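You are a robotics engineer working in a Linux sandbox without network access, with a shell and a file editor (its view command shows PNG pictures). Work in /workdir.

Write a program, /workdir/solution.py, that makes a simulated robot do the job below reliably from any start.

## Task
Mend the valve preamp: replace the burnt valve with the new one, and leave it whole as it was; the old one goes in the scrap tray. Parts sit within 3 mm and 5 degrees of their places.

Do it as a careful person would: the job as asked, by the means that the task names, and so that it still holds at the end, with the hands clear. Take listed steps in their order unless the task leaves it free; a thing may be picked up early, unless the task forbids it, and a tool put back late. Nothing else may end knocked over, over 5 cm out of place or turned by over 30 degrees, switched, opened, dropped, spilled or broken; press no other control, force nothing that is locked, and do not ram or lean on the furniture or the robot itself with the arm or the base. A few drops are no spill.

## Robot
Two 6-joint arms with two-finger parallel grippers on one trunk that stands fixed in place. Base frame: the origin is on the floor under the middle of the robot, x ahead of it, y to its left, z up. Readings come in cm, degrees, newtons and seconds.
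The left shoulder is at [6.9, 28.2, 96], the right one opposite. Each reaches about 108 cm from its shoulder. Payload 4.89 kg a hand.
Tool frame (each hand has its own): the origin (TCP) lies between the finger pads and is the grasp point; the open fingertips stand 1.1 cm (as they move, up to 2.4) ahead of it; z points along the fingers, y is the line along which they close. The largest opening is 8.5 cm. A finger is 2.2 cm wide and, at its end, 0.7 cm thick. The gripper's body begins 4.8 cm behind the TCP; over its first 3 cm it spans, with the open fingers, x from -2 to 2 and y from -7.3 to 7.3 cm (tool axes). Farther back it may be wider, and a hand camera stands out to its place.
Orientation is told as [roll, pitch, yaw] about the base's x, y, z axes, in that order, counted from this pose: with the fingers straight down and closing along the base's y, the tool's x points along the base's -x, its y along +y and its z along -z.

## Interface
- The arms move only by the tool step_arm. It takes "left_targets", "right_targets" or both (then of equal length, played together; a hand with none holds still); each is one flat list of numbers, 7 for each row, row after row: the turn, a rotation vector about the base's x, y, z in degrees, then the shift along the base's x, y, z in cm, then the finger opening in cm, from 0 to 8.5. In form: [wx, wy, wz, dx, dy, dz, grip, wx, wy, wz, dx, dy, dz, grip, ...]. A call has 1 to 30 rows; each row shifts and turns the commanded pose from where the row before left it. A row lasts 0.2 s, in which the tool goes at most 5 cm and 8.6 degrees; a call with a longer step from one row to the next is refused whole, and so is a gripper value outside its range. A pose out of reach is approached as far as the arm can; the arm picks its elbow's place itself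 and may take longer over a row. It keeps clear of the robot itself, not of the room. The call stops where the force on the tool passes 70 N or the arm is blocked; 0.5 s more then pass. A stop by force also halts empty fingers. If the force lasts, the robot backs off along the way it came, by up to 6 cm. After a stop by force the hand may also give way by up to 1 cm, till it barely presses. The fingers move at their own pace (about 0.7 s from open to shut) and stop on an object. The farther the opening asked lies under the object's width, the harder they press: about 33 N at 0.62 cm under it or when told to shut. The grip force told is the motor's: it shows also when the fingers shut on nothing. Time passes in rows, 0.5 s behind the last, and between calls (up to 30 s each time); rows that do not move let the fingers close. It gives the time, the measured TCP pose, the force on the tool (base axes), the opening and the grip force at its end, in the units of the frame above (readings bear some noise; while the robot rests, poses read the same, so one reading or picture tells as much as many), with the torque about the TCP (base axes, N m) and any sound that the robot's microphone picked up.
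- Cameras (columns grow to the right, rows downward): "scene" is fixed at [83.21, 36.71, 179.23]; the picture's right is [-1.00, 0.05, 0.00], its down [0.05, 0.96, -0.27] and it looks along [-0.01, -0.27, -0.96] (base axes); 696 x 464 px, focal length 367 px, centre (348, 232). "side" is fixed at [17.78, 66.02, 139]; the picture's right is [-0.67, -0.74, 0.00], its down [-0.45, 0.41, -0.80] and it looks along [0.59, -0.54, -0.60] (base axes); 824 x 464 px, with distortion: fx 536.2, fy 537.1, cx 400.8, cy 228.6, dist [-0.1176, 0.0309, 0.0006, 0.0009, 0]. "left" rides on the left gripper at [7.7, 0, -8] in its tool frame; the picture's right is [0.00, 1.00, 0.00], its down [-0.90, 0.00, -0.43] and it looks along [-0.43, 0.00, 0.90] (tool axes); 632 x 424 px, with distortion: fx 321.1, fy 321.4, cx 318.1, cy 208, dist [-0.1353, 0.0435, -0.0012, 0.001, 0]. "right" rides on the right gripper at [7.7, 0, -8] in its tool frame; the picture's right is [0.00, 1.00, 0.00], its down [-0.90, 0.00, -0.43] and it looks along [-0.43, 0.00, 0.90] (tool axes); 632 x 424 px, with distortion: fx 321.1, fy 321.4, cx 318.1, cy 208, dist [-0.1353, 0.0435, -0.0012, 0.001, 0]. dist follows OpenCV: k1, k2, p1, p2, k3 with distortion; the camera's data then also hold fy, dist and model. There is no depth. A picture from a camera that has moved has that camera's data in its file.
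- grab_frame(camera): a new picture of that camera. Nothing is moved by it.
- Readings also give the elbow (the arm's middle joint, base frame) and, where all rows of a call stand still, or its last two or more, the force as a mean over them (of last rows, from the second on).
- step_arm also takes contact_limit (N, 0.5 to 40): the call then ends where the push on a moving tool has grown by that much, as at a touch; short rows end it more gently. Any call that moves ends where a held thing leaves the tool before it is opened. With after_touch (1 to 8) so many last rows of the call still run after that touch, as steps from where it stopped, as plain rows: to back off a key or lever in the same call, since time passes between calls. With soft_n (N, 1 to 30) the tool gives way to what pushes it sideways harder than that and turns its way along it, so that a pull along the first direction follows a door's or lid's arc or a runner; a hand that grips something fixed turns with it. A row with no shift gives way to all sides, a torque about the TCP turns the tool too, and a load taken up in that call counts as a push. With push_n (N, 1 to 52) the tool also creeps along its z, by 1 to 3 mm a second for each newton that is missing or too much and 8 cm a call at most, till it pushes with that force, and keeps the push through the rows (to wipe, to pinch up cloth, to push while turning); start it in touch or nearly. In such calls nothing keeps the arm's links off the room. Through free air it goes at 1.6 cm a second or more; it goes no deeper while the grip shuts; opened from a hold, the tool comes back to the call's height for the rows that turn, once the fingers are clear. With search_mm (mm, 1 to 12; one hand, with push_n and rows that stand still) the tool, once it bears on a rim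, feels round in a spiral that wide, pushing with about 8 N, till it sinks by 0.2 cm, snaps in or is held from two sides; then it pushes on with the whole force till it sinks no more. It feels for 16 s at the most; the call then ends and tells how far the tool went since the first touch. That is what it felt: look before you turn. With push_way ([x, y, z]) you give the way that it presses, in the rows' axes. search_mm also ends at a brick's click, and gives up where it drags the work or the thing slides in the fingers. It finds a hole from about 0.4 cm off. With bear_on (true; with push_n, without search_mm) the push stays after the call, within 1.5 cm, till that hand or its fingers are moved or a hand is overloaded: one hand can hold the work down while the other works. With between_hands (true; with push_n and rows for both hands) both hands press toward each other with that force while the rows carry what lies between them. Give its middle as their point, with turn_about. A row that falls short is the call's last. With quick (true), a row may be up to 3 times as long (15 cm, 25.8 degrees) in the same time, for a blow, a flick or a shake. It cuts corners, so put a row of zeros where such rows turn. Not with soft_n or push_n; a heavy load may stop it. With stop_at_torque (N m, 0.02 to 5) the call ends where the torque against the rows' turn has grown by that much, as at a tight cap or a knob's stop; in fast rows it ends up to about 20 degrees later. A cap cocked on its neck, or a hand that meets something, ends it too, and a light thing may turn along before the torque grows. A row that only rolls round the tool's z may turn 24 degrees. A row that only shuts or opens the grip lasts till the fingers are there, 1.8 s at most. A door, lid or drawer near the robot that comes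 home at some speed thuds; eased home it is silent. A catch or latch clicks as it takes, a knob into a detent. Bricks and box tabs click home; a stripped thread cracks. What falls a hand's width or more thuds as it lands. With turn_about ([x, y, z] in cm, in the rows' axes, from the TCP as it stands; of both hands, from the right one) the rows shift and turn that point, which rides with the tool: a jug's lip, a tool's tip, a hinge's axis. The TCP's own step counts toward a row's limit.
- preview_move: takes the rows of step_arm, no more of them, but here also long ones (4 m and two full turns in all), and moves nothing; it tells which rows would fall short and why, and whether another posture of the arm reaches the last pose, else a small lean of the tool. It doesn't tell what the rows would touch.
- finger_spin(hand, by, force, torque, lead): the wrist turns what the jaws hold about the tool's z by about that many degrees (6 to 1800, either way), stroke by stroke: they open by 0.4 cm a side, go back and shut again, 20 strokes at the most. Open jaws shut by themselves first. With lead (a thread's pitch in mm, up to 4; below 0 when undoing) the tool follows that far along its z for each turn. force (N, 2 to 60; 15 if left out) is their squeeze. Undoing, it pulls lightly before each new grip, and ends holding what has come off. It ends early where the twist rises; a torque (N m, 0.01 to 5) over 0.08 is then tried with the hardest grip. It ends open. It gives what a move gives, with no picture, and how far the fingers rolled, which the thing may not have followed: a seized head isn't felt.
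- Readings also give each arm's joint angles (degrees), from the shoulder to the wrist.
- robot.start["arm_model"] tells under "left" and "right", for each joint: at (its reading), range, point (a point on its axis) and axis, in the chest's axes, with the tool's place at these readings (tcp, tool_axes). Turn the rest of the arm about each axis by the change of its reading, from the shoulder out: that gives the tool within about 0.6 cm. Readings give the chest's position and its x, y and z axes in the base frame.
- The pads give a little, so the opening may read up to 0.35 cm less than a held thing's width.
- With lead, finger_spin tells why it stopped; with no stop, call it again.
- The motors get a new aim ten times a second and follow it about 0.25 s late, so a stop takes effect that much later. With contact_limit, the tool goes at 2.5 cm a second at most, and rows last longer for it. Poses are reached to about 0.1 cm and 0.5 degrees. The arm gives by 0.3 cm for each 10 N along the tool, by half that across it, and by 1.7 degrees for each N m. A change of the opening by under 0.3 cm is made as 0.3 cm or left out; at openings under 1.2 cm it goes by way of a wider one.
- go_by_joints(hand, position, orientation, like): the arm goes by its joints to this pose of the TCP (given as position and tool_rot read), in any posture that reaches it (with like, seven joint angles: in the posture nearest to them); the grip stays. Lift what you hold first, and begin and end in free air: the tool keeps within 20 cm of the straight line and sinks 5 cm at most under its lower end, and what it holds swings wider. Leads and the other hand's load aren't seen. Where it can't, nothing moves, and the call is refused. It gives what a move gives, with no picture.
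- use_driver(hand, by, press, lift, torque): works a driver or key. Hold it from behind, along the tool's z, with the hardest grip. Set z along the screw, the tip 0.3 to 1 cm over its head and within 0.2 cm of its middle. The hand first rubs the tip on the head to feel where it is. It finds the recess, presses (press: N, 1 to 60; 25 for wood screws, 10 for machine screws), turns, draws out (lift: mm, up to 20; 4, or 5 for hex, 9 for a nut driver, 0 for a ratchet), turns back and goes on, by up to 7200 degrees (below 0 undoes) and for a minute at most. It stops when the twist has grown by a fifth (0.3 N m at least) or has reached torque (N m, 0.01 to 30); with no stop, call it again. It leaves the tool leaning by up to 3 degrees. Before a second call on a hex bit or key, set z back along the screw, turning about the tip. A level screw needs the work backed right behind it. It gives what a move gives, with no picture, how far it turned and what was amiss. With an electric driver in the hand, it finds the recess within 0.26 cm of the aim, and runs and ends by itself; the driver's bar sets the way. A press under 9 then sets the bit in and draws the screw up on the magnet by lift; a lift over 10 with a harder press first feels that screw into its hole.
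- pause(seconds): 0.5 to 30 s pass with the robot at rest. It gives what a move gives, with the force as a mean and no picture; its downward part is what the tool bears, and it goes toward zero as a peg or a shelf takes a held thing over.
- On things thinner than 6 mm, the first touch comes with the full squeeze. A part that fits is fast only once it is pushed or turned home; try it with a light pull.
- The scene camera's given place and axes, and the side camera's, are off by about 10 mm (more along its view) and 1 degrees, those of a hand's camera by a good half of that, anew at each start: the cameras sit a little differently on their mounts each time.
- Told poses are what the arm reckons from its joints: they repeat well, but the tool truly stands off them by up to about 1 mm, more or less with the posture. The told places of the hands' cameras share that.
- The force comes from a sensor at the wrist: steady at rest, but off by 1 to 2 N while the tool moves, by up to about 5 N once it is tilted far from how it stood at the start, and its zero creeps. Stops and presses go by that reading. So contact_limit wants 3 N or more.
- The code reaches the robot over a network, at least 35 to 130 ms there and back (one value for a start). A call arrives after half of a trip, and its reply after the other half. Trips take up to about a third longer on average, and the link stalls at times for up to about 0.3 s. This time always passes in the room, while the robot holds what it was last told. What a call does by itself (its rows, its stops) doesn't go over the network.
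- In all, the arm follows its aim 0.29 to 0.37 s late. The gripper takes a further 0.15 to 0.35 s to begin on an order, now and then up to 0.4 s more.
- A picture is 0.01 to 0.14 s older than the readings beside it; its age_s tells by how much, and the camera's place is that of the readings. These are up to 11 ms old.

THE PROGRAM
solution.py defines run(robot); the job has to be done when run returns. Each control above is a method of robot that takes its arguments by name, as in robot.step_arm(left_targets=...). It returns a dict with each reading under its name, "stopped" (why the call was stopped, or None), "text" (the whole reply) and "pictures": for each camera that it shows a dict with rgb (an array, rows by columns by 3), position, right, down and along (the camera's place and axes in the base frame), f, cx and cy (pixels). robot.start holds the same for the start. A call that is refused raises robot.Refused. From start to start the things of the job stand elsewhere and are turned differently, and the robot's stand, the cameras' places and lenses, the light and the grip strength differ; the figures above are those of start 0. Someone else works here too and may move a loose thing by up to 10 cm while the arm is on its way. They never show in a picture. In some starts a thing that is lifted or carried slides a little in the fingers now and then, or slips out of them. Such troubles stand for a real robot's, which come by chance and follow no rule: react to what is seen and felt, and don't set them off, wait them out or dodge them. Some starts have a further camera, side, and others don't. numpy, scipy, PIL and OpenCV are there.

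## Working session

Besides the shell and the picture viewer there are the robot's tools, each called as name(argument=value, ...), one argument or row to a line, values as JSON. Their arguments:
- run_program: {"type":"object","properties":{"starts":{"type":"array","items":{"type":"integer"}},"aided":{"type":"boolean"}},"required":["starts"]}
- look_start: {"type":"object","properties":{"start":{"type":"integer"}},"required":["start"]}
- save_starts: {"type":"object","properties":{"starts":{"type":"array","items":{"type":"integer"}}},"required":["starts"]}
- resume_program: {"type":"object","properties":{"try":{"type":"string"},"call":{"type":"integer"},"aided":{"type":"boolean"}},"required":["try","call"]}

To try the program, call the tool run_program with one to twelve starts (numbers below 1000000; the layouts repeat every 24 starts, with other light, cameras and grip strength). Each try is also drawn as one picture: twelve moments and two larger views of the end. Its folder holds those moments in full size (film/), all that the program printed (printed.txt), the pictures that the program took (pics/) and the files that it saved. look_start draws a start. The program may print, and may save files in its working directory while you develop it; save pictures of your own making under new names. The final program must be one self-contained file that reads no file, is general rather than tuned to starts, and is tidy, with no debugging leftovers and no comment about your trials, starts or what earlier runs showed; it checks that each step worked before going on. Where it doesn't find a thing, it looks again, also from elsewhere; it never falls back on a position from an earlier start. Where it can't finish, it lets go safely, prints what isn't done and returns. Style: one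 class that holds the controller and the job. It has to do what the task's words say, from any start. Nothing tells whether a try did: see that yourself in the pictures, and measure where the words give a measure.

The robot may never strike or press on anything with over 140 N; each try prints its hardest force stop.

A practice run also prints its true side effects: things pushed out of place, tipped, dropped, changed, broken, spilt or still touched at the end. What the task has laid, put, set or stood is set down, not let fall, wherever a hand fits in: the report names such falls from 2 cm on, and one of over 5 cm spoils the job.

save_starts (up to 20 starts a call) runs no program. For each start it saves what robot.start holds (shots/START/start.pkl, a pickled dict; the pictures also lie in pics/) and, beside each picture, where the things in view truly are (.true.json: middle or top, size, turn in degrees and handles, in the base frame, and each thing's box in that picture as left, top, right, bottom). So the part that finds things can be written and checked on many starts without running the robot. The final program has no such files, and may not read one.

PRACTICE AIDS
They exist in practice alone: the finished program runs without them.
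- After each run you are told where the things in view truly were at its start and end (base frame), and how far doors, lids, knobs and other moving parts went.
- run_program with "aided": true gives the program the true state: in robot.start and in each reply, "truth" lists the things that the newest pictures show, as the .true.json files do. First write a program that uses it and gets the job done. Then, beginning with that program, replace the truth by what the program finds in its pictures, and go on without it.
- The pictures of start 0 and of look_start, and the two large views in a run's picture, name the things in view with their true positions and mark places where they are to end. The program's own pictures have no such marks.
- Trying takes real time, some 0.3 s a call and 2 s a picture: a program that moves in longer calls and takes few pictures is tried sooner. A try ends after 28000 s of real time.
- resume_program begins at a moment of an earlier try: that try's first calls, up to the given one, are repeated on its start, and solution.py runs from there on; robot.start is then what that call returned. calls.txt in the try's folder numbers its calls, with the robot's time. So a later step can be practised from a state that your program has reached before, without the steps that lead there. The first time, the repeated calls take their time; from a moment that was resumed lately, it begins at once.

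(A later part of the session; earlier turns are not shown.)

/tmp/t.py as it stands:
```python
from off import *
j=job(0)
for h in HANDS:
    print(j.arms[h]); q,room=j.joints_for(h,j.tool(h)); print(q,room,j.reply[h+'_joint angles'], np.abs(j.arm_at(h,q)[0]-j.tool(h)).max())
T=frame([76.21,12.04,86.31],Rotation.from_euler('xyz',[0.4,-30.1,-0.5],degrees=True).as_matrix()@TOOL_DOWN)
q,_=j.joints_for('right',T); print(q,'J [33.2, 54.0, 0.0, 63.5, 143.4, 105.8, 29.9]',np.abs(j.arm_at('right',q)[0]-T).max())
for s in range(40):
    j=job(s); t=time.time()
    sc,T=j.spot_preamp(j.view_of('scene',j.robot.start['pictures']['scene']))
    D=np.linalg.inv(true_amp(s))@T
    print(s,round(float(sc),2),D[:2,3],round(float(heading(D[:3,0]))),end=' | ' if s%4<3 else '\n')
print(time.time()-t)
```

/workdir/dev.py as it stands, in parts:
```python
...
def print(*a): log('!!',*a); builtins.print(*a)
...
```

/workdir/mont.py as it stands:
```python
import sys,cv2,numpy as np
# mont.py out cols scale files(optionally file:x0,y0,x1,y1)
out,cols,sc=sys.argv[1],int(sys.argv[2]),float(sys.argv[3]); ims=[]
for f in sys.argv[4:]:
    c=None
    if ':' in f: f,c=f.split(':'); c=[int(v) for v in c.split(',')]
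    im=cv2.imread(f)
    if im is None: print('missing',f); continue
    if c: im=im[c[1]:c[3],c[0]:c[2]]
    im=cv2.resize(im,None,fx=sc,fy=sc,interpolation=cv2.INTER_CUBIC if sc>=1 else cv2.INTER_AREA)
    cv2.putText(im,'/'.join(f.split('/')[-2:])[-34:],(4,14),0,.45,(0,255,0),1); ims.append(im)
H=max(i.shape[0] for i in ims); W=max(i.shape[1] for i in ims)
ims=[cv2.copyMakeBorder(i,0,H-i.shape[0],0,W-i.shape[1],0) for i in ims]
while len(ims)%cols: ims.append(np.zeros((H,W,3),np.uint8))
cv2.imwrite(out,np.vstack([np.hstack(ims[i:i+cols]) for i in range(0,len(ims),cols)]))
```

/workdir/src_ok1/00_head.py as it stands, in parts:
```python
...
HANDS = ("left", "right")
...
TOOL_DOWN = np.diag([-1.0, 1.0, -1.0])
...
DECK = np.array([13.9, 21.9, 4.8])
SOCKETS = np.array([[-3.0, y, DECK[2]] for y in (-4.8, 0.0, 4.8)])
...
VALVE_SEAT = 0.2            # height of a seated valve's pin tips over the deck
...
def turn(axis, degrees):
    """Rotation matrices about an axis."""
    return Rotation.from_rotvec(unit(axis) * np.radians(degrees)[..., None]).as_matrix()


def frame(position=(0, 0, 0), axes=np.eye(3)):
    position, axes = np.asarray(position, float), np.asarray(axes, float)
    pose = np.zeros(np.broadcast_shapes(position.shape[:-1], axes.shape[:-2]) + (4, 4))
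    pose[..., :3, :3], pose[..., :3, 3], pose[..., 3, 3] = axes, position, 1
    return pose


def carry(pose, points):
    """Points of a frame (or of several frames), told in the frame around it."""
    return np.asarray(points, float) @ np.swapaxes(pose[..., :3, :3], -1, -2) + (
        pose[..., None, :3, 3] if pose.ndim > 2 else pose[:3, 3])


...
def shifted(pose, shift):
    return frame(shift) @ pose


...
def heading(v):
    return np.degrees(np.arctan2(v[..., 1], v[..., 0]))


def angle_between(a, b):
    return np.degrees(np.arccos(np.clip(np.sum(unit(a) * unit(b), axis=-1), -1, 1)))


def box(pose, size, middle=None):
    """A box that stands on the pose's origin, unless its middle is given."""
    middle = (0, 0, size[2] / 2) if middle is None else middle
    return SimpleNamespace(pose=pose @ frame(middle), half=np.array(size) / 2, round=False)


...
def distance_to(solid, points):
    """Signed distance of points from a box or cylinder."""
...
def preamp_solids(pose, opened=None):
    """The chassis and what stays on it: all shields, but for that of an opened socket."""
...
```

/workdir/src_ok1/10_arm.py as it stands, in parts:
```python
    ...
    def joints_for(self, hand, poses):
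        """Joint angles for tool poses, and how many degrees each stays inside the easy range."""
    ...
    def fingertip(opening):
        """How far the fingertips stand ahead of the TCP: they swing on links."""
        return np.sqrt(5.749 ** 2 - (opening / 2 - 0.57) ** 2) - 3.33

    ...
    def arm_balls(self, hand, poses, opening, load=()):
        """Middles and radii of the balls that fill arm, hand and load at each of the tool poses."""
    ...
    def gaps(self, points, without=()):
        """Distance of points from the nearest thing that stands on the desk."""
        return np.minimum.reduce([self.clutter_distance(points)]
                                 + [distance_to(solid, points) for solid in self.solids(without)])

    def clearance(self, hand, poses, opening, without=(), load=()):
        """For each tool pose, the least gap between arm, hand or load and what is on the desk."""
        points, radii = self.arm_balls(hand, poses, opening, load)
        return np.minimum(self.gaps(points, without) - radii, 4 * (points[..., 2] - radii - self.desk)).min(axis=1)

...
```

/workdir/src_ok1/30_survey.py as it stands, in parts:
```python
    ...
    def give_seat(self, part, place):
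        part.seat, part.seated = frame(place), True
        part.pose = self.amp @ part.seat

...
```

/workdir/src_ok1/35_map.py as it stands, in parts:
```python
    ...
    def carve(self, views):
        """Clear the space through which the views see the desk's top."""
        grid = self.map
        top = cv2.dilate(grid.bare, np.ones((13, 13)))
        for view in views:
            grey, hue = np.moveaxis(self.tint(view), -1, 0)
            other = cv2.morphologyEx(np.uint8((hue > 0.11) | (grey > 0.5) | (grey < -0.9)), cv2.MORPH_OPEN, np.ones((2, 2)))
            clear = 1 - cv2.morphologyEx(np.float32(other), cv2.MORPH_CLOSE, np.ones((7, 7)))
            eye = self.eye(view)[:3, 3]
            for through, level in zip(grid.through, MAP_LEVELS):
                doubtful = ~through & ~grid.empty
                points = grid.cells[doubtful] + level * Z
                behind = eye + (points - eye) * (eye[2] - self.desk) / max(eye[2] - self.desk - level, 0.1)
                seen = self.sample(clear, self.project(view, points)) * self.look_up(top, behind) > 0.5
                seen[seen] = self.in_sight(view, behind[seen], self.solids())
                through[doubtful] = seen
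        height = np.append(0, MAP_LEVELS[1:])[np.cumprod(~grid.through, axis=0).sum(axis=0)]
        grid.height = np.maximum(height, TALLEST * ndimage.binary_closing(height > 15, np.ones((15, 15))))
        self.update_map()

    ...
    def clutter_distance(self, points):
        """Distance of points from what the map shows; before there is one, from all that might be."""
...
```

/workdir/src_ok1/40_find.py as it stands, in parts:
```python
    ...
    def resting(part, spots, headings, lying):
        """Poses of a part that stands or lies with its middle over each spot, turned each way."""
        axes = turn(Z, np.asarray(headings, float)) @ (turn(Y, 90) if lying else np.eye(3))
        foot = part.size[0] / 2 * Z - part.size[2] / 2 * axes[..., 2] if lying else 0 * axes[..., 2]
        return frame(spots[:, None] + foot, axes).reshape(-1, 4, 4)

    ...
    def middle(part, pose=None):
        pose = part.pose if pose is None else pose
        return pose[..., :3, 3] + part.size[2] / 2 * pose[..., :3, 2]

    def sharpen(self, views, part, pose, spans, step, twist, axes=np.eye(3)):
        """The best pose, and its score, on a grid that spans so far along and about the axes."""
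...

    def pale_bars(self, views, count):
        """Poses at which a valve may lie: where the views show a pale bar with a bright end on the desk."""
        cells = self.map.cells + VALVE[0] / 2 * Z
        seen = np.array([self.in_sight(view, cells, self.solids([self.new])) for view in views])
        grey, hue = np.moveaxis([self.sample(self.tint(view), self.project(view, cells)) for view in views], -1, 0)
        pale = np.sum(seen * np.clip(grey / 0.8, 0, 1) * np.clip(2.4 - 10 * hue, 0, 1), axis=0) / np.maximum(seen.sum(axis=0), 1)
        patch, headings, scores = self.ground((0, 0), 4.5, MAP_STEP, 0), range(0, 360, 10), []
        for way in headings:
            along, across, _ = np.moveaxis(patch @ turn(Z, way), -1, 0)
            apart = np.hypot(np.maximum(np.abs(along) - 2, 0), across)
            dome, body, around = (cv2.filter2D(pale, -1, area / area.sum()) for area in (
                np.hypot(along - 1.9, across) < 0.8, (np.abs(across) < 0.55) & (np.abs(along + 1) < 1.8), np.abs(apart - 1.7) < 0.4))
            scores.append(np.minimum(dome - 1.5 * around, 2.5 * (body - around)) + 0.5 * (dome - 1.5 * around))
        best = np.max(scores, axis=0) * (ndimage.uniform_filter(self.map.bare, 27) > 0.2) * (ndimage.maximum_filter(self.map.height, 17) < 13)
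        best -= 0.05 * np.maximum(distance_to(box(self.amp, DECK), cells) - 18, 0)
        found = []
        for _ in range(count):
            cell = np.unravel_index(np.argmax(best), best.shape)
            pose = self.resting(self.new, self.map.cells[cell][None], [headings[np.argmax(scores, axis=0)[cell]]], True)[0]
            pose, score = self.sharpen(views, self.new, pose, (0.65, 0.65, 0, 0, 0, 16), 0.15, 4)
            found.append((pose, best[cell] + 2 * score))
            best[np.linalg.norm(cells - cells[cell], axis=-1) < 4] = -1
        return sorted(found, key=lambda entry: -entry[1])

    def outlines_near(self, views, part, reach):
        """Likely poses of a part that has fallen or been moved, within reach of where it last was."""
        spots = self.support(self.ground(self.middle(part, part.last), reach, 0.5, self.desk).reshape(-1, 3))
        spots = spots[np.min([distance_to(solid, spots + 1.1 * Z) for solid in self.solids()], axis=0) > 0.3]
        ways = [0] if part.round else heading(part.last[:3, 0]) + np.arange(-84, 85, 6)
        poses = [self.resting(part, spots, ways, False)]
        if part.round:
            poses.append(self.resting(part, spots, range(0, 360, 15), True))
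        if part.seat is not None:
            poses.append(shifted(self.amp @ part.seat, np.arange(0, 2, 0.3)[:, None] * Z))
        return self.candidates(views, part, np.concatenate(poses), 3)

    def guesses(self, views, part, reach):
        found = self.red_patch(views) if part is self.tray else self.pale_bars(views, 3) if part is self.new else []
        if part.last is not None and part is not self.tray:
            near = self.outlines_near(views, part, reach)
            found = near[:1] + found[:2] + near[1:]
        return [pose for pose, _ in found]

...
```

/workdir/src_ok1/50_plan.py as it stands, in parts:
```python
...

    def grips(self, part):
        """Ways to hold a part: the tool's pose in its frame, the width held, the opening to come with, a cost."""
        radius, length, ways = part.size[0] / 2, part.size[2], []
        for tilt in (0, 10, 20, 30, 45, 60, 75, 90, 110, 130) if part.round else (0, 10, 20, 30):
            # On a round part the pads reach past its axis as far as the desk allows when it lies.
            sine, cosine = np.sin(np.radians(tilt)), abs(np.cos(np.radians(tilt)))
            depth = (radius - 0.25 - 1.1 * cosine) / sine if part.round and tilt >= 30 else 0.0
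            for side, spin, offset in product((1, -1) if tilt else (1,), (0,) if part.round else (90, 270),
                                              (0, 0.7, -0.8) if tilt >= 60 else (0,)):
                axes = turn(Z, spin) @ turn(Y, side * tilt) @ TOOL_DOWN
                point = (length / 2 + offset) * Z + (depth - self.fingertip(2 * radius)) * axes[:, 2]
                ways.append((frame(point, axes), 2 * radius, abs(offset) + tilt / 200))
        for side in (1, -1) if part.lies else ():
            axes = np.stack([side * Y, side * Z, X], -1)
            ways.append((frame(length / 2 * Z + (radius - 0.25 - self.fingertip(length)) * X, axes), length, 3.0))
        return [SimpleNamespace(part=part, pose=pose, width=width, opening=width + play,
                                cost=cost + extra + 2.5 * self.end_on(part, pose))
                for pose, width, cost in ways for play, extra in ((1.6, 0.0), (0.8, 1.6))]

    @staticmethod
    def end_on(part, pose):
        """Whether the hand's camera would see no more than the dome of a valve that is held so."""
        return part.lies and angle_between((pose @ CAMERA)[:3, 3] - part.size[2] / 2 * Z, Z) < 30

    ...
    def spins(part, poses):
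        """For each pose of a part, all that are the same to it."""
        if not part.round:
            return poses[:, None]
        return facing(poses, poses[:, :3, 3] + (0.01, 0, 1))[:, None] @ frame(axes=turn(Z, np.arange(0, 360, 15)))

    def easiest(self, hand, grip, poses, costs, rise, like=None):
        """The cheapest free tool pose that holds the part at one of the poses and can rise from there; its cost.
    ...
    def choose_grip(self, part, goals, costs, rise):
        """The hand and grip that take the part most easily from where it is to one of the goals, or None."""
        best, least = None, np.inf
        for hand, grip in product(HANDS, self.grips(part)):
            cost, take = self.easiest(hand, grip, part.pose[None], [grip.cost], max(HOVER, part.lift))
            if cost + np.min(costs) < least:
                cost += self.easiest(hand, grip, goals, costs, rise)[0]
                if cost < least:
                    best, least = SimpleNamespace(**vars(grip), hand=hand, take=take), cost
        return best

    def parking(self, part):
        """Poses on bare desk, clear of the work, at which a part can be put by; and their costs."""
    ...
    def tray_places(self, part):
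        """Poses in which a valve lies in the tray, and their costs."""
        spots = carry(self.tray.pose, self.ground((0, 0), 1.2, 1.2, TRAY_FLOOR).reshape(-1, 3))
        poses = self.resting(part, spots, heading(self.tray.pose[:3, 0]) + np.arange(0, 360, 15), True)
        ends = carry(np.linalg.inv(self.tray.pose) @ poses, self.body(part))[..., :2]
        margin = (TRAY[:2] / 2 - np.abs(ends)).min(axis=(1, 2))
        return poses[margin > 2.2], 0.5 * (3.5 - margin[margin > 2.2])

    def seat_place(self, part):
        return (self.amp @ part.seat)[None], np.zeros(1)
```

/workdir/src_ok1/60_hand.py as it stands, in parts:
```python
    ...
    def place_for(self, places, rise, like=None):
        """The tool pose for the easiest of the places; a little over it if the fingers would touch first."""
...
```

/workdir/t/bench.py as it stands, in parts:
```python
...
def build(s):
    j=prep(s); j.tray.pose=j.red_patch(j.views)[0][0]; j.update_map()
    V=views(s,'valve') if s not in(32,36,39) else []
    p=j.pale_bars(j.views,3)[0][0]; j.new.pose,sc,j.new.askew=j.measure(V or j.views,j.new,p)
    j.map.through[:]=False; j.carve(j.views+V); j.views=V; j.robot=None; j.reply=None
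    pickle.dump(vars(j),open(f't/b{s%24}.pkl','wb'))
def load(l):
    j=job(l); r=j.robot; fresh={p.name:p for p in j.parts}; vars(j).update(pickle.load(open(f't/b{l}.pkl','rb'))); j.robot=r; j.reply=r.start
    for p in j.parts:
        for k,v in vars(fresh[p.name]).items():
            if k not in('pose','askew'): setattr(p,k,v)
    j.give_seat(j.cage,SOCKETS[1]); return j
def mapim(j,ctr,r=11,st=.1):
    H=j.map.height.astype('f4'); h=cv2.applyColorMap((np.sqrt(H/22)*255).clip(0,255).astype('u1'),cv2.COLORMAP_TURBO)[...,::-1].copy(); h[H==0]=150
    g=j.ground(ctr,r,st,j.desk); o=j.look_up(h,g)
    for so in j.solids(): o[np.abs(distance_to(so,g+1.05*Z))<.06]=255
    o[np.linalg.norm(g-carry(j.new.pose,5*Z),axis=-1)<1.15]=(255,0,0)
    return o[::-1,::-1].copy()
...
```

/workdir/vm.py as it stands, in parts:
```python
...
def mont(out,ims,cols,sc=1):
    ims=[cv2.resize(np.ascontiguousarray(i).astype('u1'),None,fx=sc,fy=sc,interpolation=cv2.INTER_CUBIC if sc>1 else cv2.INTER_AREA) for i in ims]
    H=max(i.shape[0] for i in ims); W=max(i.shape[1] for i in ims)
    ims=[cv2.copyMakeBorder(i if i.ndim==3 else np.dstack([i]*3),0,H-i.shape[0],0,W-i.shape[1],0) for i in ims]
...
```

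```bash
cd /workdir && python3 - <<'E'
s=open('src/40_find.py').read()
old=s[s.index("        best = np.max(scores, axis=0) * (ndimage.uniform_filter"):s.index("    def outlines_near")]
new='''        best = np.max(scores, axis=0) * (ndimage.uniform_filter(self.map.bare, 27) > 0.2)
        best -= 0.05 * np.maximum(distance_to(box(self.amp, DECK), cells) - 18, 0)
        best -= sum(0.3 * (ndimage.maximum_filter(self.map.height, size) > 13) for size in (17, 27))
        found = []
        for _ in range(5):
            cell = np.unravel_index(np.argmax(best), best.shape)
            pose = self.resting(self.new, self.map.cells[cell][None], [headings[np.argmax(scores, axis=0)[cell]]], True)[0]
            pose, score = self.sharpen(views, self.new, pose, (0.65, 0.65, 0, 0, 0, 16), 0.15, 4)
            found.append((pose, best[cell] + 2 * score))
            best[np.linalg.norm(cells - cells[cell], axis=-1) < 4] = -1
        return sorted(found, key=lambda entry: -entry[1])[:3]

'''
s=s.replace(old,new).replace("def pale_bars(self, views, count):","def pale_bars(self, views):").replace("self.pale_bars(views, 3)","self.pale_bars(views)")
open('src/40_find.py','w').write(s)
s=open('t/bench.py').read()
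s=s.replace("j.pale_bars(j.views,3)","j.pale_bars(j.views)")
open('t/bench.py','w').write(s)
E
cat > t/g1.py <<'E'
from t.bench import *
def desc(j,g): return g and f'{g.hand[0]} th{angle_between(g.pose[:3,2],-Z):.0f} off{(g.pose[2,3]+g.pose[2,2]*(j.fingertip(g.width)-.5))-g.part.size[2]/2:.1f} tilt{angle_between(g.take[:3,2],-Z):.0f} sl{90-angle_between(g.take[:3,1],Z):.0f} op{g.opening:.1f} c{g.cost:.1f} gap{j.clearance(g.hand,g.take[None],g.opening,[g.part])[0]:.2f}'
def park(j,p):
    g=j.choose_grip(p,*j.parking(p),4.0)
    if g is None: return 'NONE'
    d=desc(j,g); j.hold=g; p.pose=None; p.seated=False
    give=j.place_for(j.parking,4.0); p.pose=give@np.linalg.inv(g.pose); j.hold=None
    return d+f' ->{j.middle(p)[:2].round(0)}'
def one(l):
    j=load(l); t=time.time(); o=f'{l} amp{j.amp[:2,3].round(0)} v{j.middle(j.new)[:2].round(0)} h{heading(j.new.pose[:3,2]):.0f}'
    v=len(sys.argv)>1
    a=park(j,j.cage); o+=('\n  cage '+a) if v or a=='NONE' else ''
    j.socket=0; j.fixed=preamp_solids(j.amp,0); j.give_seat(j.shield,SOCKETS[0]); j.give_seat(j.burnt,SOCKETS[0]+VALVE_SEAT*Z); j.new.seat=j.burnt.seat
    bp=j.burnt.pose; j.burnt.pose=None
    a=park(j,j.shield); o+=('\n  shield '+a) if v or a=='NONE' else ''
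    j.burnt.pose=bp
    g=j.choose_grip(j.burnt,*j.tray_places(j.burnt),4.0); o+=(f'\n  burnt {desc(j,g)}') if v or g is None else ''
    j.burnt.pose=None
    g=j.choose_grip(j.new,*j.seat_place(j.new),j.new.lift)
    if g is None or j.new.askew:
        o+=' RELAY '+park(j,j.new); g=j.choose_grip(j.new,*j.seat_place(j.new),j.new.lift)
    o+=f' | {desc(j,g)}'
    j.new.pose=None
    for p in (j.shield,j.cage):
        g=j.choose_grip(p,*j.seat_place(p),p.lift); o+=(f'\n  {p.name} back {desc(j,g)}') if v or g is None else ''
        j.give_seat(p,p.seat[:3,3])
    return o+' %.0fs'%(time.time()-t)
if __name__=='__main__': print('\n'.join(Pool(2).map(one,[int(a) for a in sys.argv[1:]] or range(24))))
E
./py t/bench.py; time ./py t/g1.py
```

```text
0 amp[85. 14.] v[100.  -3.] h147 RELAY NONE | None 2s
1 amp[90.  9.] v[ 93. -10.] h-54 RELAY NONE | None 3s
2 amp[85.  9.] v[ 93. -13.] h-60
  burnt None RELAY NONE | None 3s
3 amp[85.  9.] v[96. -6.] h133 RELAY NONE | None 3s
4 amp[50.  9.] v[66.  1.] h-164 RELAY l th75 off-0.0 tilt15 sl-0 op3.7 c0.4 gap1.07 ->[ 56. -25.] | None 4s
5 amp[90.  4.] v[78.  1.] h-5
  shield NONE
  burnt None RELAY r th90 off0.0 tilt0 sl-0 op3.7 c0.5 gap0.66 ->[ 95. -31.] | None 3s
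6 amp[80.  4.] v[ 78. -26.] h-150 RELAY r th110 off-0.0 tilt20 sl0 op3.7 c0.6 gap0.68 ->[ 86. -27.] | None 3s
7 amp[80.  9.] v[91. -8.] h107 RELAY NONE | None 3s
8 amp[90. 14.] v[ 87. -13.] h-141
  burnt None RELAY NONE | None 3s
9 amp[85.  4.] v[ 95. -12.] h39 RELAY r th110 off-0.0 tilt6 sl0 op3.7 c0.6 gap0.99 ->[ 88. -33.] | None 3s
10 amp[90.  4.] v[ 96. -25.] h-52 RELAY r th90 off0.0 tilt0 sl-0 op3.7 c0.5 gap0.72 ->[ 91. -30.] | None 3s
11 amp[90. 14.] v[ 92. -11.] h74 RELAY r th90 off0.0 tilt1 sl-1 op3.7 c0.5 gap1.17 ->[ 93. -22.] | None 3s
12 amp[90.  4.] v[79.  9.] h-108 | l th60 off0.8 tilt30 sl-1 op2.9 c2.6 gap0.21 2s
13 amp[80. 19.] v[70. 10.] h-19 RELAY r th110 off-0.0 tilt20 sl-0 op3.7 c0.6 gap1.26 ->[67. 16.] | r th30 off0.7 tilt60 sl0 op2.9 c1.8 gap0.82 3s
14 amp[85.  9.] v[ 92. -17.] h-33 RELAY r th90 off0.0 tilt0 sl-0 op3.7 c0.5 gap1.31 ->[ 91. -25.] | None 3s
15 amp[85.  9.] v[75. 11.] h34 RELAY l th110 off-0.0 tilt20 sl-0 op3.7 c0.6 gap1.20 ->[72.  6.] | r th45 off0.3 tilt45 sl0 op3.7 c0.2 gap1.48 3s
16 amp[90. 19.] v[96.  2.] h-8
  burnt None RELAY NONE | None 2s
17 amp[85.  9.] v[74.  8.] h-96
  burnt None RELAY l th90 off0.0 tilt1 sl-0 op7.6 c3.0 gap1.07 ->[72. 15.] | l th45 off0.3 tilt45 sl-0 op3.7 c0.2 gap1.43 4s
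18 amp[85. 19.] v[75.  7.] h-137 RELAY NONE | None 3s
19 amp[90. 14.] v[ 96. -13.] h87 RELAY NONE | None 2s
20 amp[80.  4.] v[ 87. -18.] h-28
  burnt None RELAY NONE | None 3s
21 amp[77.  6.] v[72. -8.] h-123 RELAY l th90 off0.0 tilt0 sl0 op3.7 c0.5 gap0.40 ->[91. 17.] | l th45 off0.3 tilt45 sl0 op3.7 c0.2 gap0.39 3s
22 amp[85. 14.] v[86. -8.] h89 RELAY NONE | None 3s
23 amp[85.  9.] v[97.  1.] h7 RELAY NONE | None 2s
real	0m35.856s
user	1m4.787s
sys	0m0.974s
```

```bash
cd /workdir && python3 - <<'E'
s=open('src/35_map.py').read()
s=s.replace("[np.cumprod(~grid.through, axis=0).sum(axis=0)]\n","[np.cumprod(~grid.through, axis=0).sum(axis=0)] * ~grid.empty\n")
open('src/35_map.py','w').write(s)
s=open('t/bench.py').read()
s=s.replace("j.give_seat(j.cage,SOCKETS[1]); return j","j.give_seat(j.cage,SOCKETS[1]); j.carve([]); return j")
open('t/bench.py','w').write(s)
E
time ./py t/g1.py
```

```text
0 amp[85. 14.] v[100.  -3.] h147 RELAY NONE | None 2s
1 amp[90.  9.] v[ 93. -10.] h-54 RELAY NONE | None 3s
2 amp[85.  9.] v[ 93. -13.] h-60 RELAY r th130 off-1.0 tilt40 sl0 op2.9 c3.1 gap0.20 ->[ 76. -25.] | None 3s
3 amp[85.  9.] v[96. -6.] h133 RELAY NONE | None 3s
4 amp[50.  9.] v[66.  1.] h-164 | l th60 off0.8 tilt30 sl0 op3.7 c3.5 gap0.38 3s
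5 amp[90.  4.] v[78.  1.] h-5 RELAY r th90 off0.0 tilt0 sl-0 op3.7 c0.5 gap1.49 ->[76. -4.] | r th45 off0.3 tilt45 sl0 op3.7 c0.2 gap1.43 4s
6 amp[80.  4.] v[ 78. -26.] h-150 RELAY r th110 off-0.0 tilt20 sl0 op3.7 c0.6 gap0.68 ->[ 86. -27.] | None 3s
7 amp[80.  9.] v[91. -8.] h107 RELAY NONE | None 3s
8 amp[90. 14.] v[ 87. -13.] h-141 RELAY NONE | None 3s
9 amp[85.  4.] v[ 95. -12.] h39 RELAY r th110 off-0.0 tilt6 sl0 op3.7 c0.6 gap0.99 ->[ 88. -33.] | None 3s
10 amp[90.  4.] v[ 96. -25.] h-52 RELAY r th90 off0.0 tilt0 sl0 op3.7 c0.5 gap0.72 ->[77. -6.] | l th60 off0.1 tilt30 sl-0 op3.7 c0.3 gap1.38 3s
11 amp[90. 14.] v[ 92. -11.] h74 RELAY r th90 off0.0 tilt1 sl-1 op3.7 c0.5 gap1.17 ->[ 93. -22.] | None 3s
12 amp[90.  4.] v[79.  9.] h-108 | l th60 off0.8 tilt30 sl-1 op2.9 c2.6 gap0.21 2s
13 amp[80. 19.] v[70. 10.] h-19 RELAY r th110 off-0.0 tilt20 sl0 op3.7 c0.6 gap1.26 ->[67. 16.] | r th30 off0.7 tilt60 sl0 op3.7 c0.1 gap0.62 3s
14 amp[85.  9.] v[ 92. -17.] h-33 RELAY r th90 off0.0 tilt0 sl-0 op3.7 c0.5 gap1.31 ->[ 91. -25.] | None 3s
15 amp[85.  9.] v[75. 11.] h34 RELAY l th110 off-0.0 tilt20 sl-0 op3.7 c0.6 gap1.20 ->[72.  6.] | r th30 off0.7 tilt60 sl0 op3.7 c0.1 gap1.36 3s
16 amp[90. 19.] v[96.  2.] h-8 RELAY NONE | None 2s
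17 amp[85.  9.] v[74.  8.] h-96 RELAY l th90 off0.0 tilt1 sl-0 op7.6 c3.0 gap1.07 ->[72. 15.] | l th45 off0.3 tilt45 sl-0 op3.7 c0.2 gap1.43 3s
18 amp[85. 19.] v[75.  7.] h-137 | l th60 off-0.7 tilt30 sl-0 op3.7 c1.1 gap0.24 2s
19 amp[90. 14.] v[ 96. -13.] h87 RELAY NONE | None 3s
20 amp[80.  4.] v[ 87. -18.] h-28 RELAY NONE | None 3s
21 amp[77.  6.] v[72. -8.] h-123 RELAY l th90 off0.0 tilt0 sl0 op3.7 c0.5 gap0.40 ->[91. 17.] | l th45 off0.3 tilt45 sl0 op3.7 c0.2 gap0.39 3s
22 amp[85. 14.] v[86. -8.] h89 RELAY NONE | None 3s
23 amp[85.  9.] v[97.  1.] h7 RELAY NONE | None 2s
real	0m36.446s
user	1m5.540s
sys	0m1.071s
```

```bash
cd /workdir && cat > t/g2.py <<'E'
from t.g1 import *
j=load(19)
for z in (73.6,79.6,86):
  for x in (85,88,91,94,97,100):
    print(z,x,[ (t,int(j.joints_for('right',frame((x,-13,z),turn(Y,-t)@TOOL_DOWN))[1])) for t in (0,10,20,30,45)])
print(j.arms['right'])
p=j.new
for g in j.grips(p)[::2]:
    tools=(j.spins(p,p.pose[None])@g.pose)[0]
    tilt,slope=angle_between(tools[:,:3,2],-Z),np.abs(angle_between(tools[:,:3,1],Z)-90)
    u=(tilt<80)&(slope<25); T=tools[u]
    if len(T):
        room=np.minimum(j.joints_for('right',T)[1],j.joints_for('right',shifted(T,6*Z))[1])
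        print(int(angle_between(g.pose[:3,2],-Z)),tilt[u].round(),room.round(),j.clearance('right',T,g.opening,[p]))
E
./py t/g2.py | head -60
```

```text
73.6 85 [(0, 36), (10, 40), (20, 41), (30, 41), (45, 35)]
73.6 88 [(0, 31), (10, 36), (20, 38), (30, 38), (45, 35)]
73.6 91 [(0, 18), (10, 32), (20, 35), (30, 35), (45, 33)]
73.6 94 [(0, -12), (10, 23), (20, 31), (30, 32), (45, 30)]
73.6 97 [(0, -12), (10, 6), (20, 25), (30, 28), (45, 27)]
73.6 100 [(0, -12), (10, -12), (20, 10), (30, 23), (45, 23)]
79.6 85 [(0, 39), (10, 45), (20, 47), (30, 47), (45, 40)]
79.6 88 [(0, 29), (10, 41), (20, 43), (30, 44), (45, 42)]
79.6 91 [(0, 16), (10, 34), (20, 39), (30, 41), (45, 39)]
79.6 94 [(0, -12), (10, 22), (20, 35), (30, 37), (45, 36)]
79.6 97 [(0, -12), (10, 4), (20, 25), (30, 33), (45, 32)]
79.6 100 [(0, -12), (10, -12), (20, 10), (30, 26), (45, 28)]
86 85 [(0, 36), (10, 49), (20, 52), (30, 52), (45, 45)]
86 88 [(0, 25), (10, 41), (20, 48), (30, 49), (45, 48)]
86 91 [(0, 10), (10, 31), (20, 44), (30, 46), (45, 45)]
86 94 [(0, -12), (10, 18), (20, 34), (30, 42), (45, 41)]
86 97 [(0, -12), (10, -6), (20, 23), (30, 36), (45, 38)]
86 100 [(0, -12), (10, -12), (20, 6), (30, 25), (45, 34)]
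namespace(base=array([  6.  , -42.01,  95.98]), sense=np.float64(1.0), upper=np.float64(42.49966830194271), fore=np.float64(39.19745171896108), side=np.float64(13.39356), wrist=np.float64(10.000295565360997), tool=np.float64(24.211969637161264))
19 [70. 71. 71.] [-12. -12. -12.] [-18.49 -18.81 -18.82]
19 [71. 70. 71.] [-12. -12. -12.] [-3.65 -2.4  -2.35]
29 [60. 61. 61.] [-12. -12. -12.] [-7.63 -8.35 -8.3 ]
29 [61. 60. 61.] [-12. -12. -12.] [-2.9  -2.41 -2.98]
45 [45. 47. 47.] [-12. -12. -12.] [-2.26 -1.5  -3.55]
45 [47. 45. 47.] [-12. -12. -12.] [-3.55 -2.26 -1.5 ]
59 [30. 33. 33.] [-12. -12. -12.] [-0.52 -0.97 -2.97]
59 [30. 33. 33.] [-12. -12. -12.] [-0.5  -0.97 -2.92]
59 [30. 33. 33.] [-12. -12. -12.] [-0.55 -0.97 -3.02]
59 [33. 30. 33.] [-12. -12. -12.] [-2.97 -0.52 -0.97]
59 [33. 30. 33.] [-12. -12. -12.] [-2.92 -0.5  -0.97]
59 [33. 30. 33.] [-12. -12. -12.] [-3.02 -0.55 -0.97]
75 [15. 21. 21.] [-12. -12.   7.] [ 0.49 -0.98 -2.24]
75 [15. 21. 21.] [-12. -12.   4.] [ 0.5  -0.98 -1.99]
75 [15. 21. 21.] [-12. -12.  10.] [ 0.48 -0.98 -2.38]
75 [21. 15. 21.] [  7. -12. -12.] [-2.24  0.49 -0.98]
75 [21. 15. 21.] [  4. -12. -12.] [-1.99  0.5  -0.98]
75 [21. 15. 21.] [ 10. -12. -12.] [-2.38  0.48 -0.98]
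89 [ 1. 16. 14.] [-12. -12.  23.] [-0.21 -1.05 -2.58]
89 [ 1. 16. 14.] [-12. -12.  22.] [-0.21 -1.05 -2.58]
89 [ 1. 16. 14.] [-12. -12.  25.] [-0.21 -1.05 -2.59]
89 [14.  1. 16.] [ 23. -12. -12.] [-2.58 -0.21 -1.05]
89 [14.  1. 16.] [ 22. -12. -12.] [-2.58 -0.21 -1.05]
89 [14.  1. 16.] [ 25. -12. -12.] [-2.59 -0.21 -1.05]
110 [20. 25. 24.] [  1. -12.  30.] [-0.91 -0.97 -4.83]
110 [20. 25. 24.] [ -1. -12.  29.] [-0.94 -0.97 -4.86]
110 [20. 25. 24.] [  4. -12.  30.] [-0.88 -0.97 -4.8 ]
110 [24. 20. 25.] [ 30.   1. -12.] [-4.83 -0.91 -0.97]
110 [24. 20. 25.] [ 29.  -1. -12.] [-4.86 -0.94 -0.97]
110 [24. 20. 25.] [ 30.   4. -12.] [-4.8  -0.88 -0.97]
130 [40. 42. 42.] [ 17. -12.  28.] [-5.06 -4.87 -5.2 ]
130 [40. 42. 42.] [ 16. -12.  27.] [-5.14 -4.19 -5.2 ]
130 [40. 42. 42.] [ 18. -12.  28.] [-4.97 -5.2  -5.2 ]
130 [42. 40. 42.] [ 28.  17. -12.] [-5.2  -5.06 -4.87]
130 [42. 40. 42.] [ 27.  16. -12.] [-5.2  -5.14 -4.19]
130 [42. 40. 42.] [ 28.  18. -12.] [-5.2  -4.97 -5.2 ]
90 [74. 59. 44. 29. 14.  1. 16. 31. 46. 61. 76.] [ 12.  23.  28.  30.  23. -12. -12. -12. -12. -12. -19.] [-35.53 -10.3   -5.2   -5.2   -3.08  -0.47   0.02  -0.09  -1.37  -3.32  -7.83]
90 [74. 59. 44. 29. 14.  1. 16. 31. 46. 61. 76.] [ -4.  -1.   2.   4.   4. -12. -12. -12. -12. -12. -19.] [-35.53  -6.03  -5.2   -5.2   -3.08  -0.47   0.02  -0.27  -1.35 -11.39 -25.32]
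```

```bash
cd /workdir && python3 - <<'E'
s=open('src/50_plan.py').read()
old=s[s.index("    def grips(self, part):"):s.index("    @staticmethod\n    def end_on")]
new='''    def grips(self, part):
        """Ways to hold a part, cheapest first: the tool's pose in its frame, the width held, the opening to come with."""
        radius, length, ways = part.size[0] / 2, part.size[2], []
        for tilt, side in product((0, 10, 20, 30, 45, 60, 75, 90, 105, 120, 135), (1, -1)):
            if not part.round and tilt > 30 or tilt == 0 and side < 0:
                continue
            # On a round part the pads reach past its axis as far as the desk allows when it lies, or a little less.
            sine, cosine = np.sin(np.radians(tilt)), abs(np.cos(np.radians(tilt)))
            for spin, offset, short in product((0,) if part.round else (90, 270),
                                               (0, 0.7, -0.8, 1.4, -1.5) if tilt >= 60 else (0,),
                                               (0, 0.25, 0.5) if 45 < tilt < 135 else (0,)):
                depth = (radius - 0.25 - short - 1.1 * cosine) / sine if part.round and tilt >= 30 else 0.0
                axes = turn(Z, spin) @ turn(Y, side * tilt) @ TOOL_DOWN
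                point = (length / 2 + offset) * Z + (depth - self.fingertip(2 * radius)) * axes[:, 2]
                ways.append((frame(point, axes), 2 * radius, abs(offset) + 4 * short + tilt / 200))
        for side, offset, short in product((1, -1), (0, 0.6, -0.6), (0, 0.35)) if part.lies else ():
            point = (radius - 0.25 - short - self.fingertip(length), offset, length / 2)
            ways.append((frame(point, np.stack([side * Y, side * Z, X], -1)), length, 5 + abs(offset) + 2 * short))
        return sorted((SimpleNamespace(part=part, pose=pose, width=width, opening=width + play,
                                       cost=cost + extra + 2.5 * self.end_on(part, pose))
                       for pose, width, cost in ways for play, extra in ((1.6, 0.0), (0.8, 1.6))), key=lambda grip: grip.cost)

'''
s=s.replace(old,new)
s=s.replace("turn(Z, np.arange(0, 360, 15)))\n\n    def easiest","turn(Z, np.arange(0, 360, 7.5)))\n\n    def easiest")
s=s.replace('''        for hand, grip in product(HANDS, self.grips(part)):
''','''        for grip, hand in product(self.grips(part), HANDS):
            if grip.cost + np.min(costs) > least:
                break
''')
open('src/50_plan.py','w').write(s)
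E
cat > t/g2.py <<'E'
from t.g1 import *
def diag(j,p):
    R=[]
    for g,h in product(j.grips(p),HANDS):
        tools=(j.spins(p,p.pose[None])@g.pose)[0]
        tilt,slope=angle_between(tools[:,:3,2],-Z),np.abs(angle_between(tools[:,:3,1],Z)-90)
        T=tools[(tilt<80)&(slope<25)]
        if len(T): T=T[np.minimum(j.joints_for(h,T)[1],j.joints_for(h,shifted(T,6*Z))[1])>0]
        if len(T):
            gap=j.clearance(h,T,g.opening,[p]); R.append((gap.max(),h,g,T[gap.argmax()]))
    for gap,h,g,t in sorted(R,key=lambda r:-r[0])[:3]:
        g.hand,g.take=h,t; P,r=j.arm_balls(h,t[None],g.opening); a=j.gaps(P,[p])[0]-r; b=4*(P[0,:,2]-r-j.desk); i=np.minimum(a,b).argmin()
        print('  ',desc(j,g),'desk' if b[i]<a[i] else 'map' if j.clutter_distance(P[0,i][None])[0]-r[i]<a[i]+1e-3 else 'solid',carry(np.linalg.inv(t),P[0,i]),r[i],P[0,i])
if __name__=='__main__':
  for l in sys.argv[1:]:
    j=load(int(l)); j.cage.pose=None; j.fixed=preamp_solids(j.amp,0); print(l); diag(j,j.new)
E
time ./py t/g1.py
```

```text
0 amp[85. 14.] v[100.  -3.] h147 | l th60 off1.0 tilt30 sl0 op3.7 c2.0 gap0.93 3s
1 amp[90.  9.] v[ 93. -10.] h-54 RELAY r th90 off0.0 tilt7 sl-0 op7.6 c6.3 gap1.31 ->[ 95. -26.] | None 7s
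2 amp[85.  9.] v[ 93. -13.] h-60 RELAY r th105 off-1.5 tilt15 sl0 op2.9 c3.6 gap0.29 ->[ 80. -26.] | l th60 off0.1 tilt31 sl7 op3.7 c0.3 gap0.32 7s
3 amp[85.  9.] v[96. -6.] h133 | l th60 off1.8 tilt31 sl7 op3.7 c6.2 gap0.19 4s
4 amp[50.  9.] v[66.  1.] h-164 | l th60 off0.1 tilt31 sl-8 op3.7 c0.3 gap0.29 5s
5 amp[90.  4.] v[78.  1.] h-5 | l th75 off1.4 tilt15 sl0 op3.7 c1.8 gap0.70 5s
6 amp[80.  4.] v[ 78. -26.] h-150 RELAY r th105 off0.0 tilt15 sl0 op3.7 c0.5 gap0.66 ->[ 86. -27.] | None 6s
7 amp[80.  9.] v[91. -8.] h107 | l th60 off1.8 tilt30 sl1 op3.7 c3.7 gap0.18 4s
8 amp[90. 14.] v[ 87. -13.] h-141 RELAY l th90 off0.0 tilt22 sl0 op7.6 c6.3 gap0.87 ->[94. 31.] | None 7s
9 amp[85.  4.] v[ 95. -12.] h39 RELAY r th120 off-0.1 tilt16 sl-0 op3.7 c0.6 gap0.94 ->[ 78. -35.] | r th60 off0.4 tilt37 sl22 op2.9 c3.9 gap0.21 5s
10 amp[90.  4.] v[ 96. -25.] h-52 RELAY r th90 off0.0 tilt0 sl0 op3.7 c0.5 gap0.72 ->[77. -6.] | l th60 off0.1 tilt30 sl-0 op3.7 c0.3 gap1.38 6s
11 amp[90. 14.] v[ 92. -11.] h74 | l th60 off0.4 tilt37 sl-22 op2.9 c3.9 gap0.28 4s
12 amp[90.  4.] v[79.  9.] h-108 | l th45 off0.3 tilt45 sl7 op3.7 c0.2 gap0.35 4s
13 amp[80. 19.] v[70. 10.] h-19 | l th60 off-1.1 tilt33 sl15 op2.9 c5.4 gap0.17 4s
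14 amp[85.  9.] v[ 92. -17.] h-33 RELAY r th105 off0.0 tilt15 sl0 op3.7 c0.5 gap1.08 ->[ 79. -30.] | l th60 off0.4 tilt33 sl15 op3.7 c2.3 gap1.05 5s
15 amp[85.  9.] v[75. 11.] h34 RELAY l th105 off0.0 tilt15 sl-0 op3.7 c0.5 gap0.94 ->[72.  6.] | r th30 off0.7 tilt60 sl0 op3.7 c0.1 gap1.36 6s
16 amp[90. 19.] v[96.  2.] h-8 RELAY NONE | None 5s
17 amp[85.  9.] v[74.  8.] h-96 | l th60 off0.1 tilt31 sl7 op3.7 c0.3 gap0.34 5s
18 amp[85. 19.] v[75.  7.] h-137 | l th60 off-0.7 tilt30 sl-0 op3.7 c1.1 gap0.24 4s
19 amp[90. 14.] v[ 96. -13.] h87 RELAY NONE | None 5s
20 amp[80.  4.] v[ 87. -18.] h-28 RELAY r th90 off1.4 tilt0 sl-0 op3.7 c1.8 gap0.57 ->[ 85. -26.] | None 7s
21 amp[77.  6.] v[72. -8.] h-123 | l th75 off0.1 tilt17 sl8 op3.7 c2.4 gap0.34 5s
22 amp[85. 14.] v[86. -8.] h89 RELAY r th90 off0.0 tilt1 sl0 op7.6 c6.3 gap0.27 ->[ 91. -18.] | None 7s
23 amp[85.  9.] v[97.  1.] h7 RELAY l th105 off-0.9 tilt17 sl-7 op3.7 c2.3 gap0.44 ->[71. 35.] | l th75 off1.5 tilt21 sl-15 op3.7 c3.8 gap0.71 6s
real	1m5.822s
user	1m58.542s
sys	0m1.274s
```

```bash
cd /workdir && ./py t/g2.py 16 19 22 1 8; cat > t/g3.py <<'E'
from t.bench import *
ims=[]
for l in sys.argv[1:]:
    j=load(int(l)); o=mapim(j,j.amp[:3,3]+(0,-5,0),40,.18); cv2.putText(o,l,(3,14),0,.5,(0,0,0),2); ims.append(o)
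mont('v/a.png',ims,3,1)
E
./py t/g3.py 16 19 22 6 1 8
```

```text
16
   l th120 off-1.9 tilt30 sl-0 op2.9 c5.7 gap0.31 map [-0.8  -3.95 -2.75] 0.8 [92.24 -1.1  77.18]
   l th120 off-1.9 tilt30 sl-0 op3.7 c4.1 gap0.19 map [-0.8  -4.35 -2.83] 0.8 [92.14 -1.49 77.25]
   l th120 off-1.2 tilt30 sl-0 op2.9 c5.0 gap0.10 map [-0.8  -3.95 -2.75] 0.8 [92.93 -1.2  77.18]
19
   r th90 off0.7 tilt7 sl7 op3.7 c3.2 gap-0.21 map [-18.58  -5.9  -23.75] 5.2 [ 86.08 -30.77  96.98]
   r th90 off0.7 tilt7 sl-7 op3.7 c3.2 gap-0.21 map [ 18.58   5.9  -23.75] 5.2 [ 86.08 -30.77  96.98]
   r th90 off0.7 tilt7 sl7 op2.9 c4.8 gap-0.21 map [-18.58  -5.9  -23.75] 5.2 [ 86.08 -30.77  96.98]
22
   l th90 off0.0 tilt29 sl0 op7.6 c6.3 gap0.38 map [-1.    4.4   1.33] 0.1 [86.44 -3.36 72.31]
   l th90 off0.0 tilt29 sl-0 op7.6 c6.3 gap0.38 map [ 1.   -4.4   1.33] 0.1 [86.44 -3.36 72.31]
   r th90 off0.0 tilt1 sl0 op6.8 c7.9 gap0.28 map [-1.    4.    0.67] 0.1 [86.54 -3.76 72.77]
1
   r th90 off0.0 tilt7 sl0 op7.6 c6.3 gap1.31 map [1.   3.9  1.33] 0.1 [ 95.25 -13.12  72.22]
   r th90 off0.0 tilt7 sl-0 op7.6 c6.3 gap1.31 map [-1.   -3.9   1.33] 0.1 [ 95.25 -13.12  72.22]
   r th90 off0.0 tilt7 sl0 op6.8 c7.9 gap1.14 map [1.   3.5  1.57] 0.1 [ 95.04 -12.78  71.98]
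8
   l th90 off0.0 tilt22 sl0 op7.6 c6.3 gap0.87 map [-1.    3.9   0.43] 0.1 [ 83.89 -14.89  72.84]
   l th90 off0.0 tilt22 sl-0 op7.6 c6.3 gap0.87 map [ 1.   -3.9   0.43] 0.1 [ 83.89 -14.89  72.84]
   l th90 off0.0 tilt22 sl0 op7.6 c5.6 gap0.86 map [-1.    3.9   0.43] 0.1 [ 83.97 -14.99  72.51]
```

View /workdir/v/a.png

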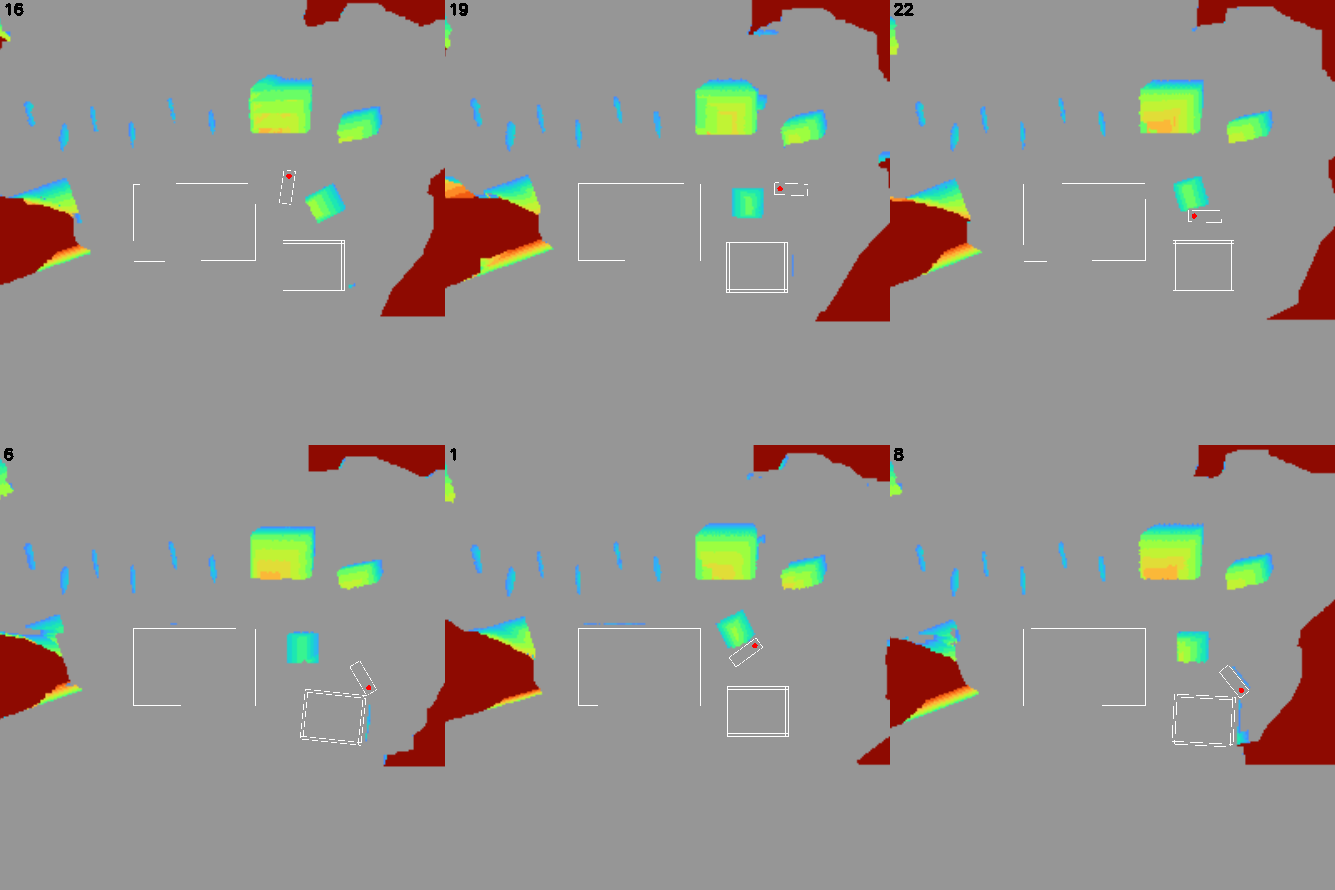

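```bash
cd /workdir && ls shots/*/pics/*side.png | head -20; python3 mont.py v/a.png 2 0.8 shots/0/pics/*side.png shots/4/pics/*scene.png shots/21/pics/*scene.png shots/16/pics/*scene.png
```

```text
shots/0/pics/000_side.png
shots/1/pics/000_side.png
shots/10/pics/000_side.png
shots/11/pics/000_side.png
shots/12/pics/000_side.png
shots/13/pics/000_side.png
shots/14/pics/000_side.png
shots/15/pics/000_side.png
shots/16/pics/000_side.png
shots/17/pics/000_side.png
shots/18/pics/000_side.png
shots/19/pics/000_side.png
shots/2/pics/000_side.png
shots/20/pics/000_side.png
shots/21/pics/000_side.png
shots/22/pics/000_side.png
shots/23/pics/000_side.png
shots/24/pics/000_side.png
shots/25/pics/000_side.png
shots/26/pics/000_side.png
```

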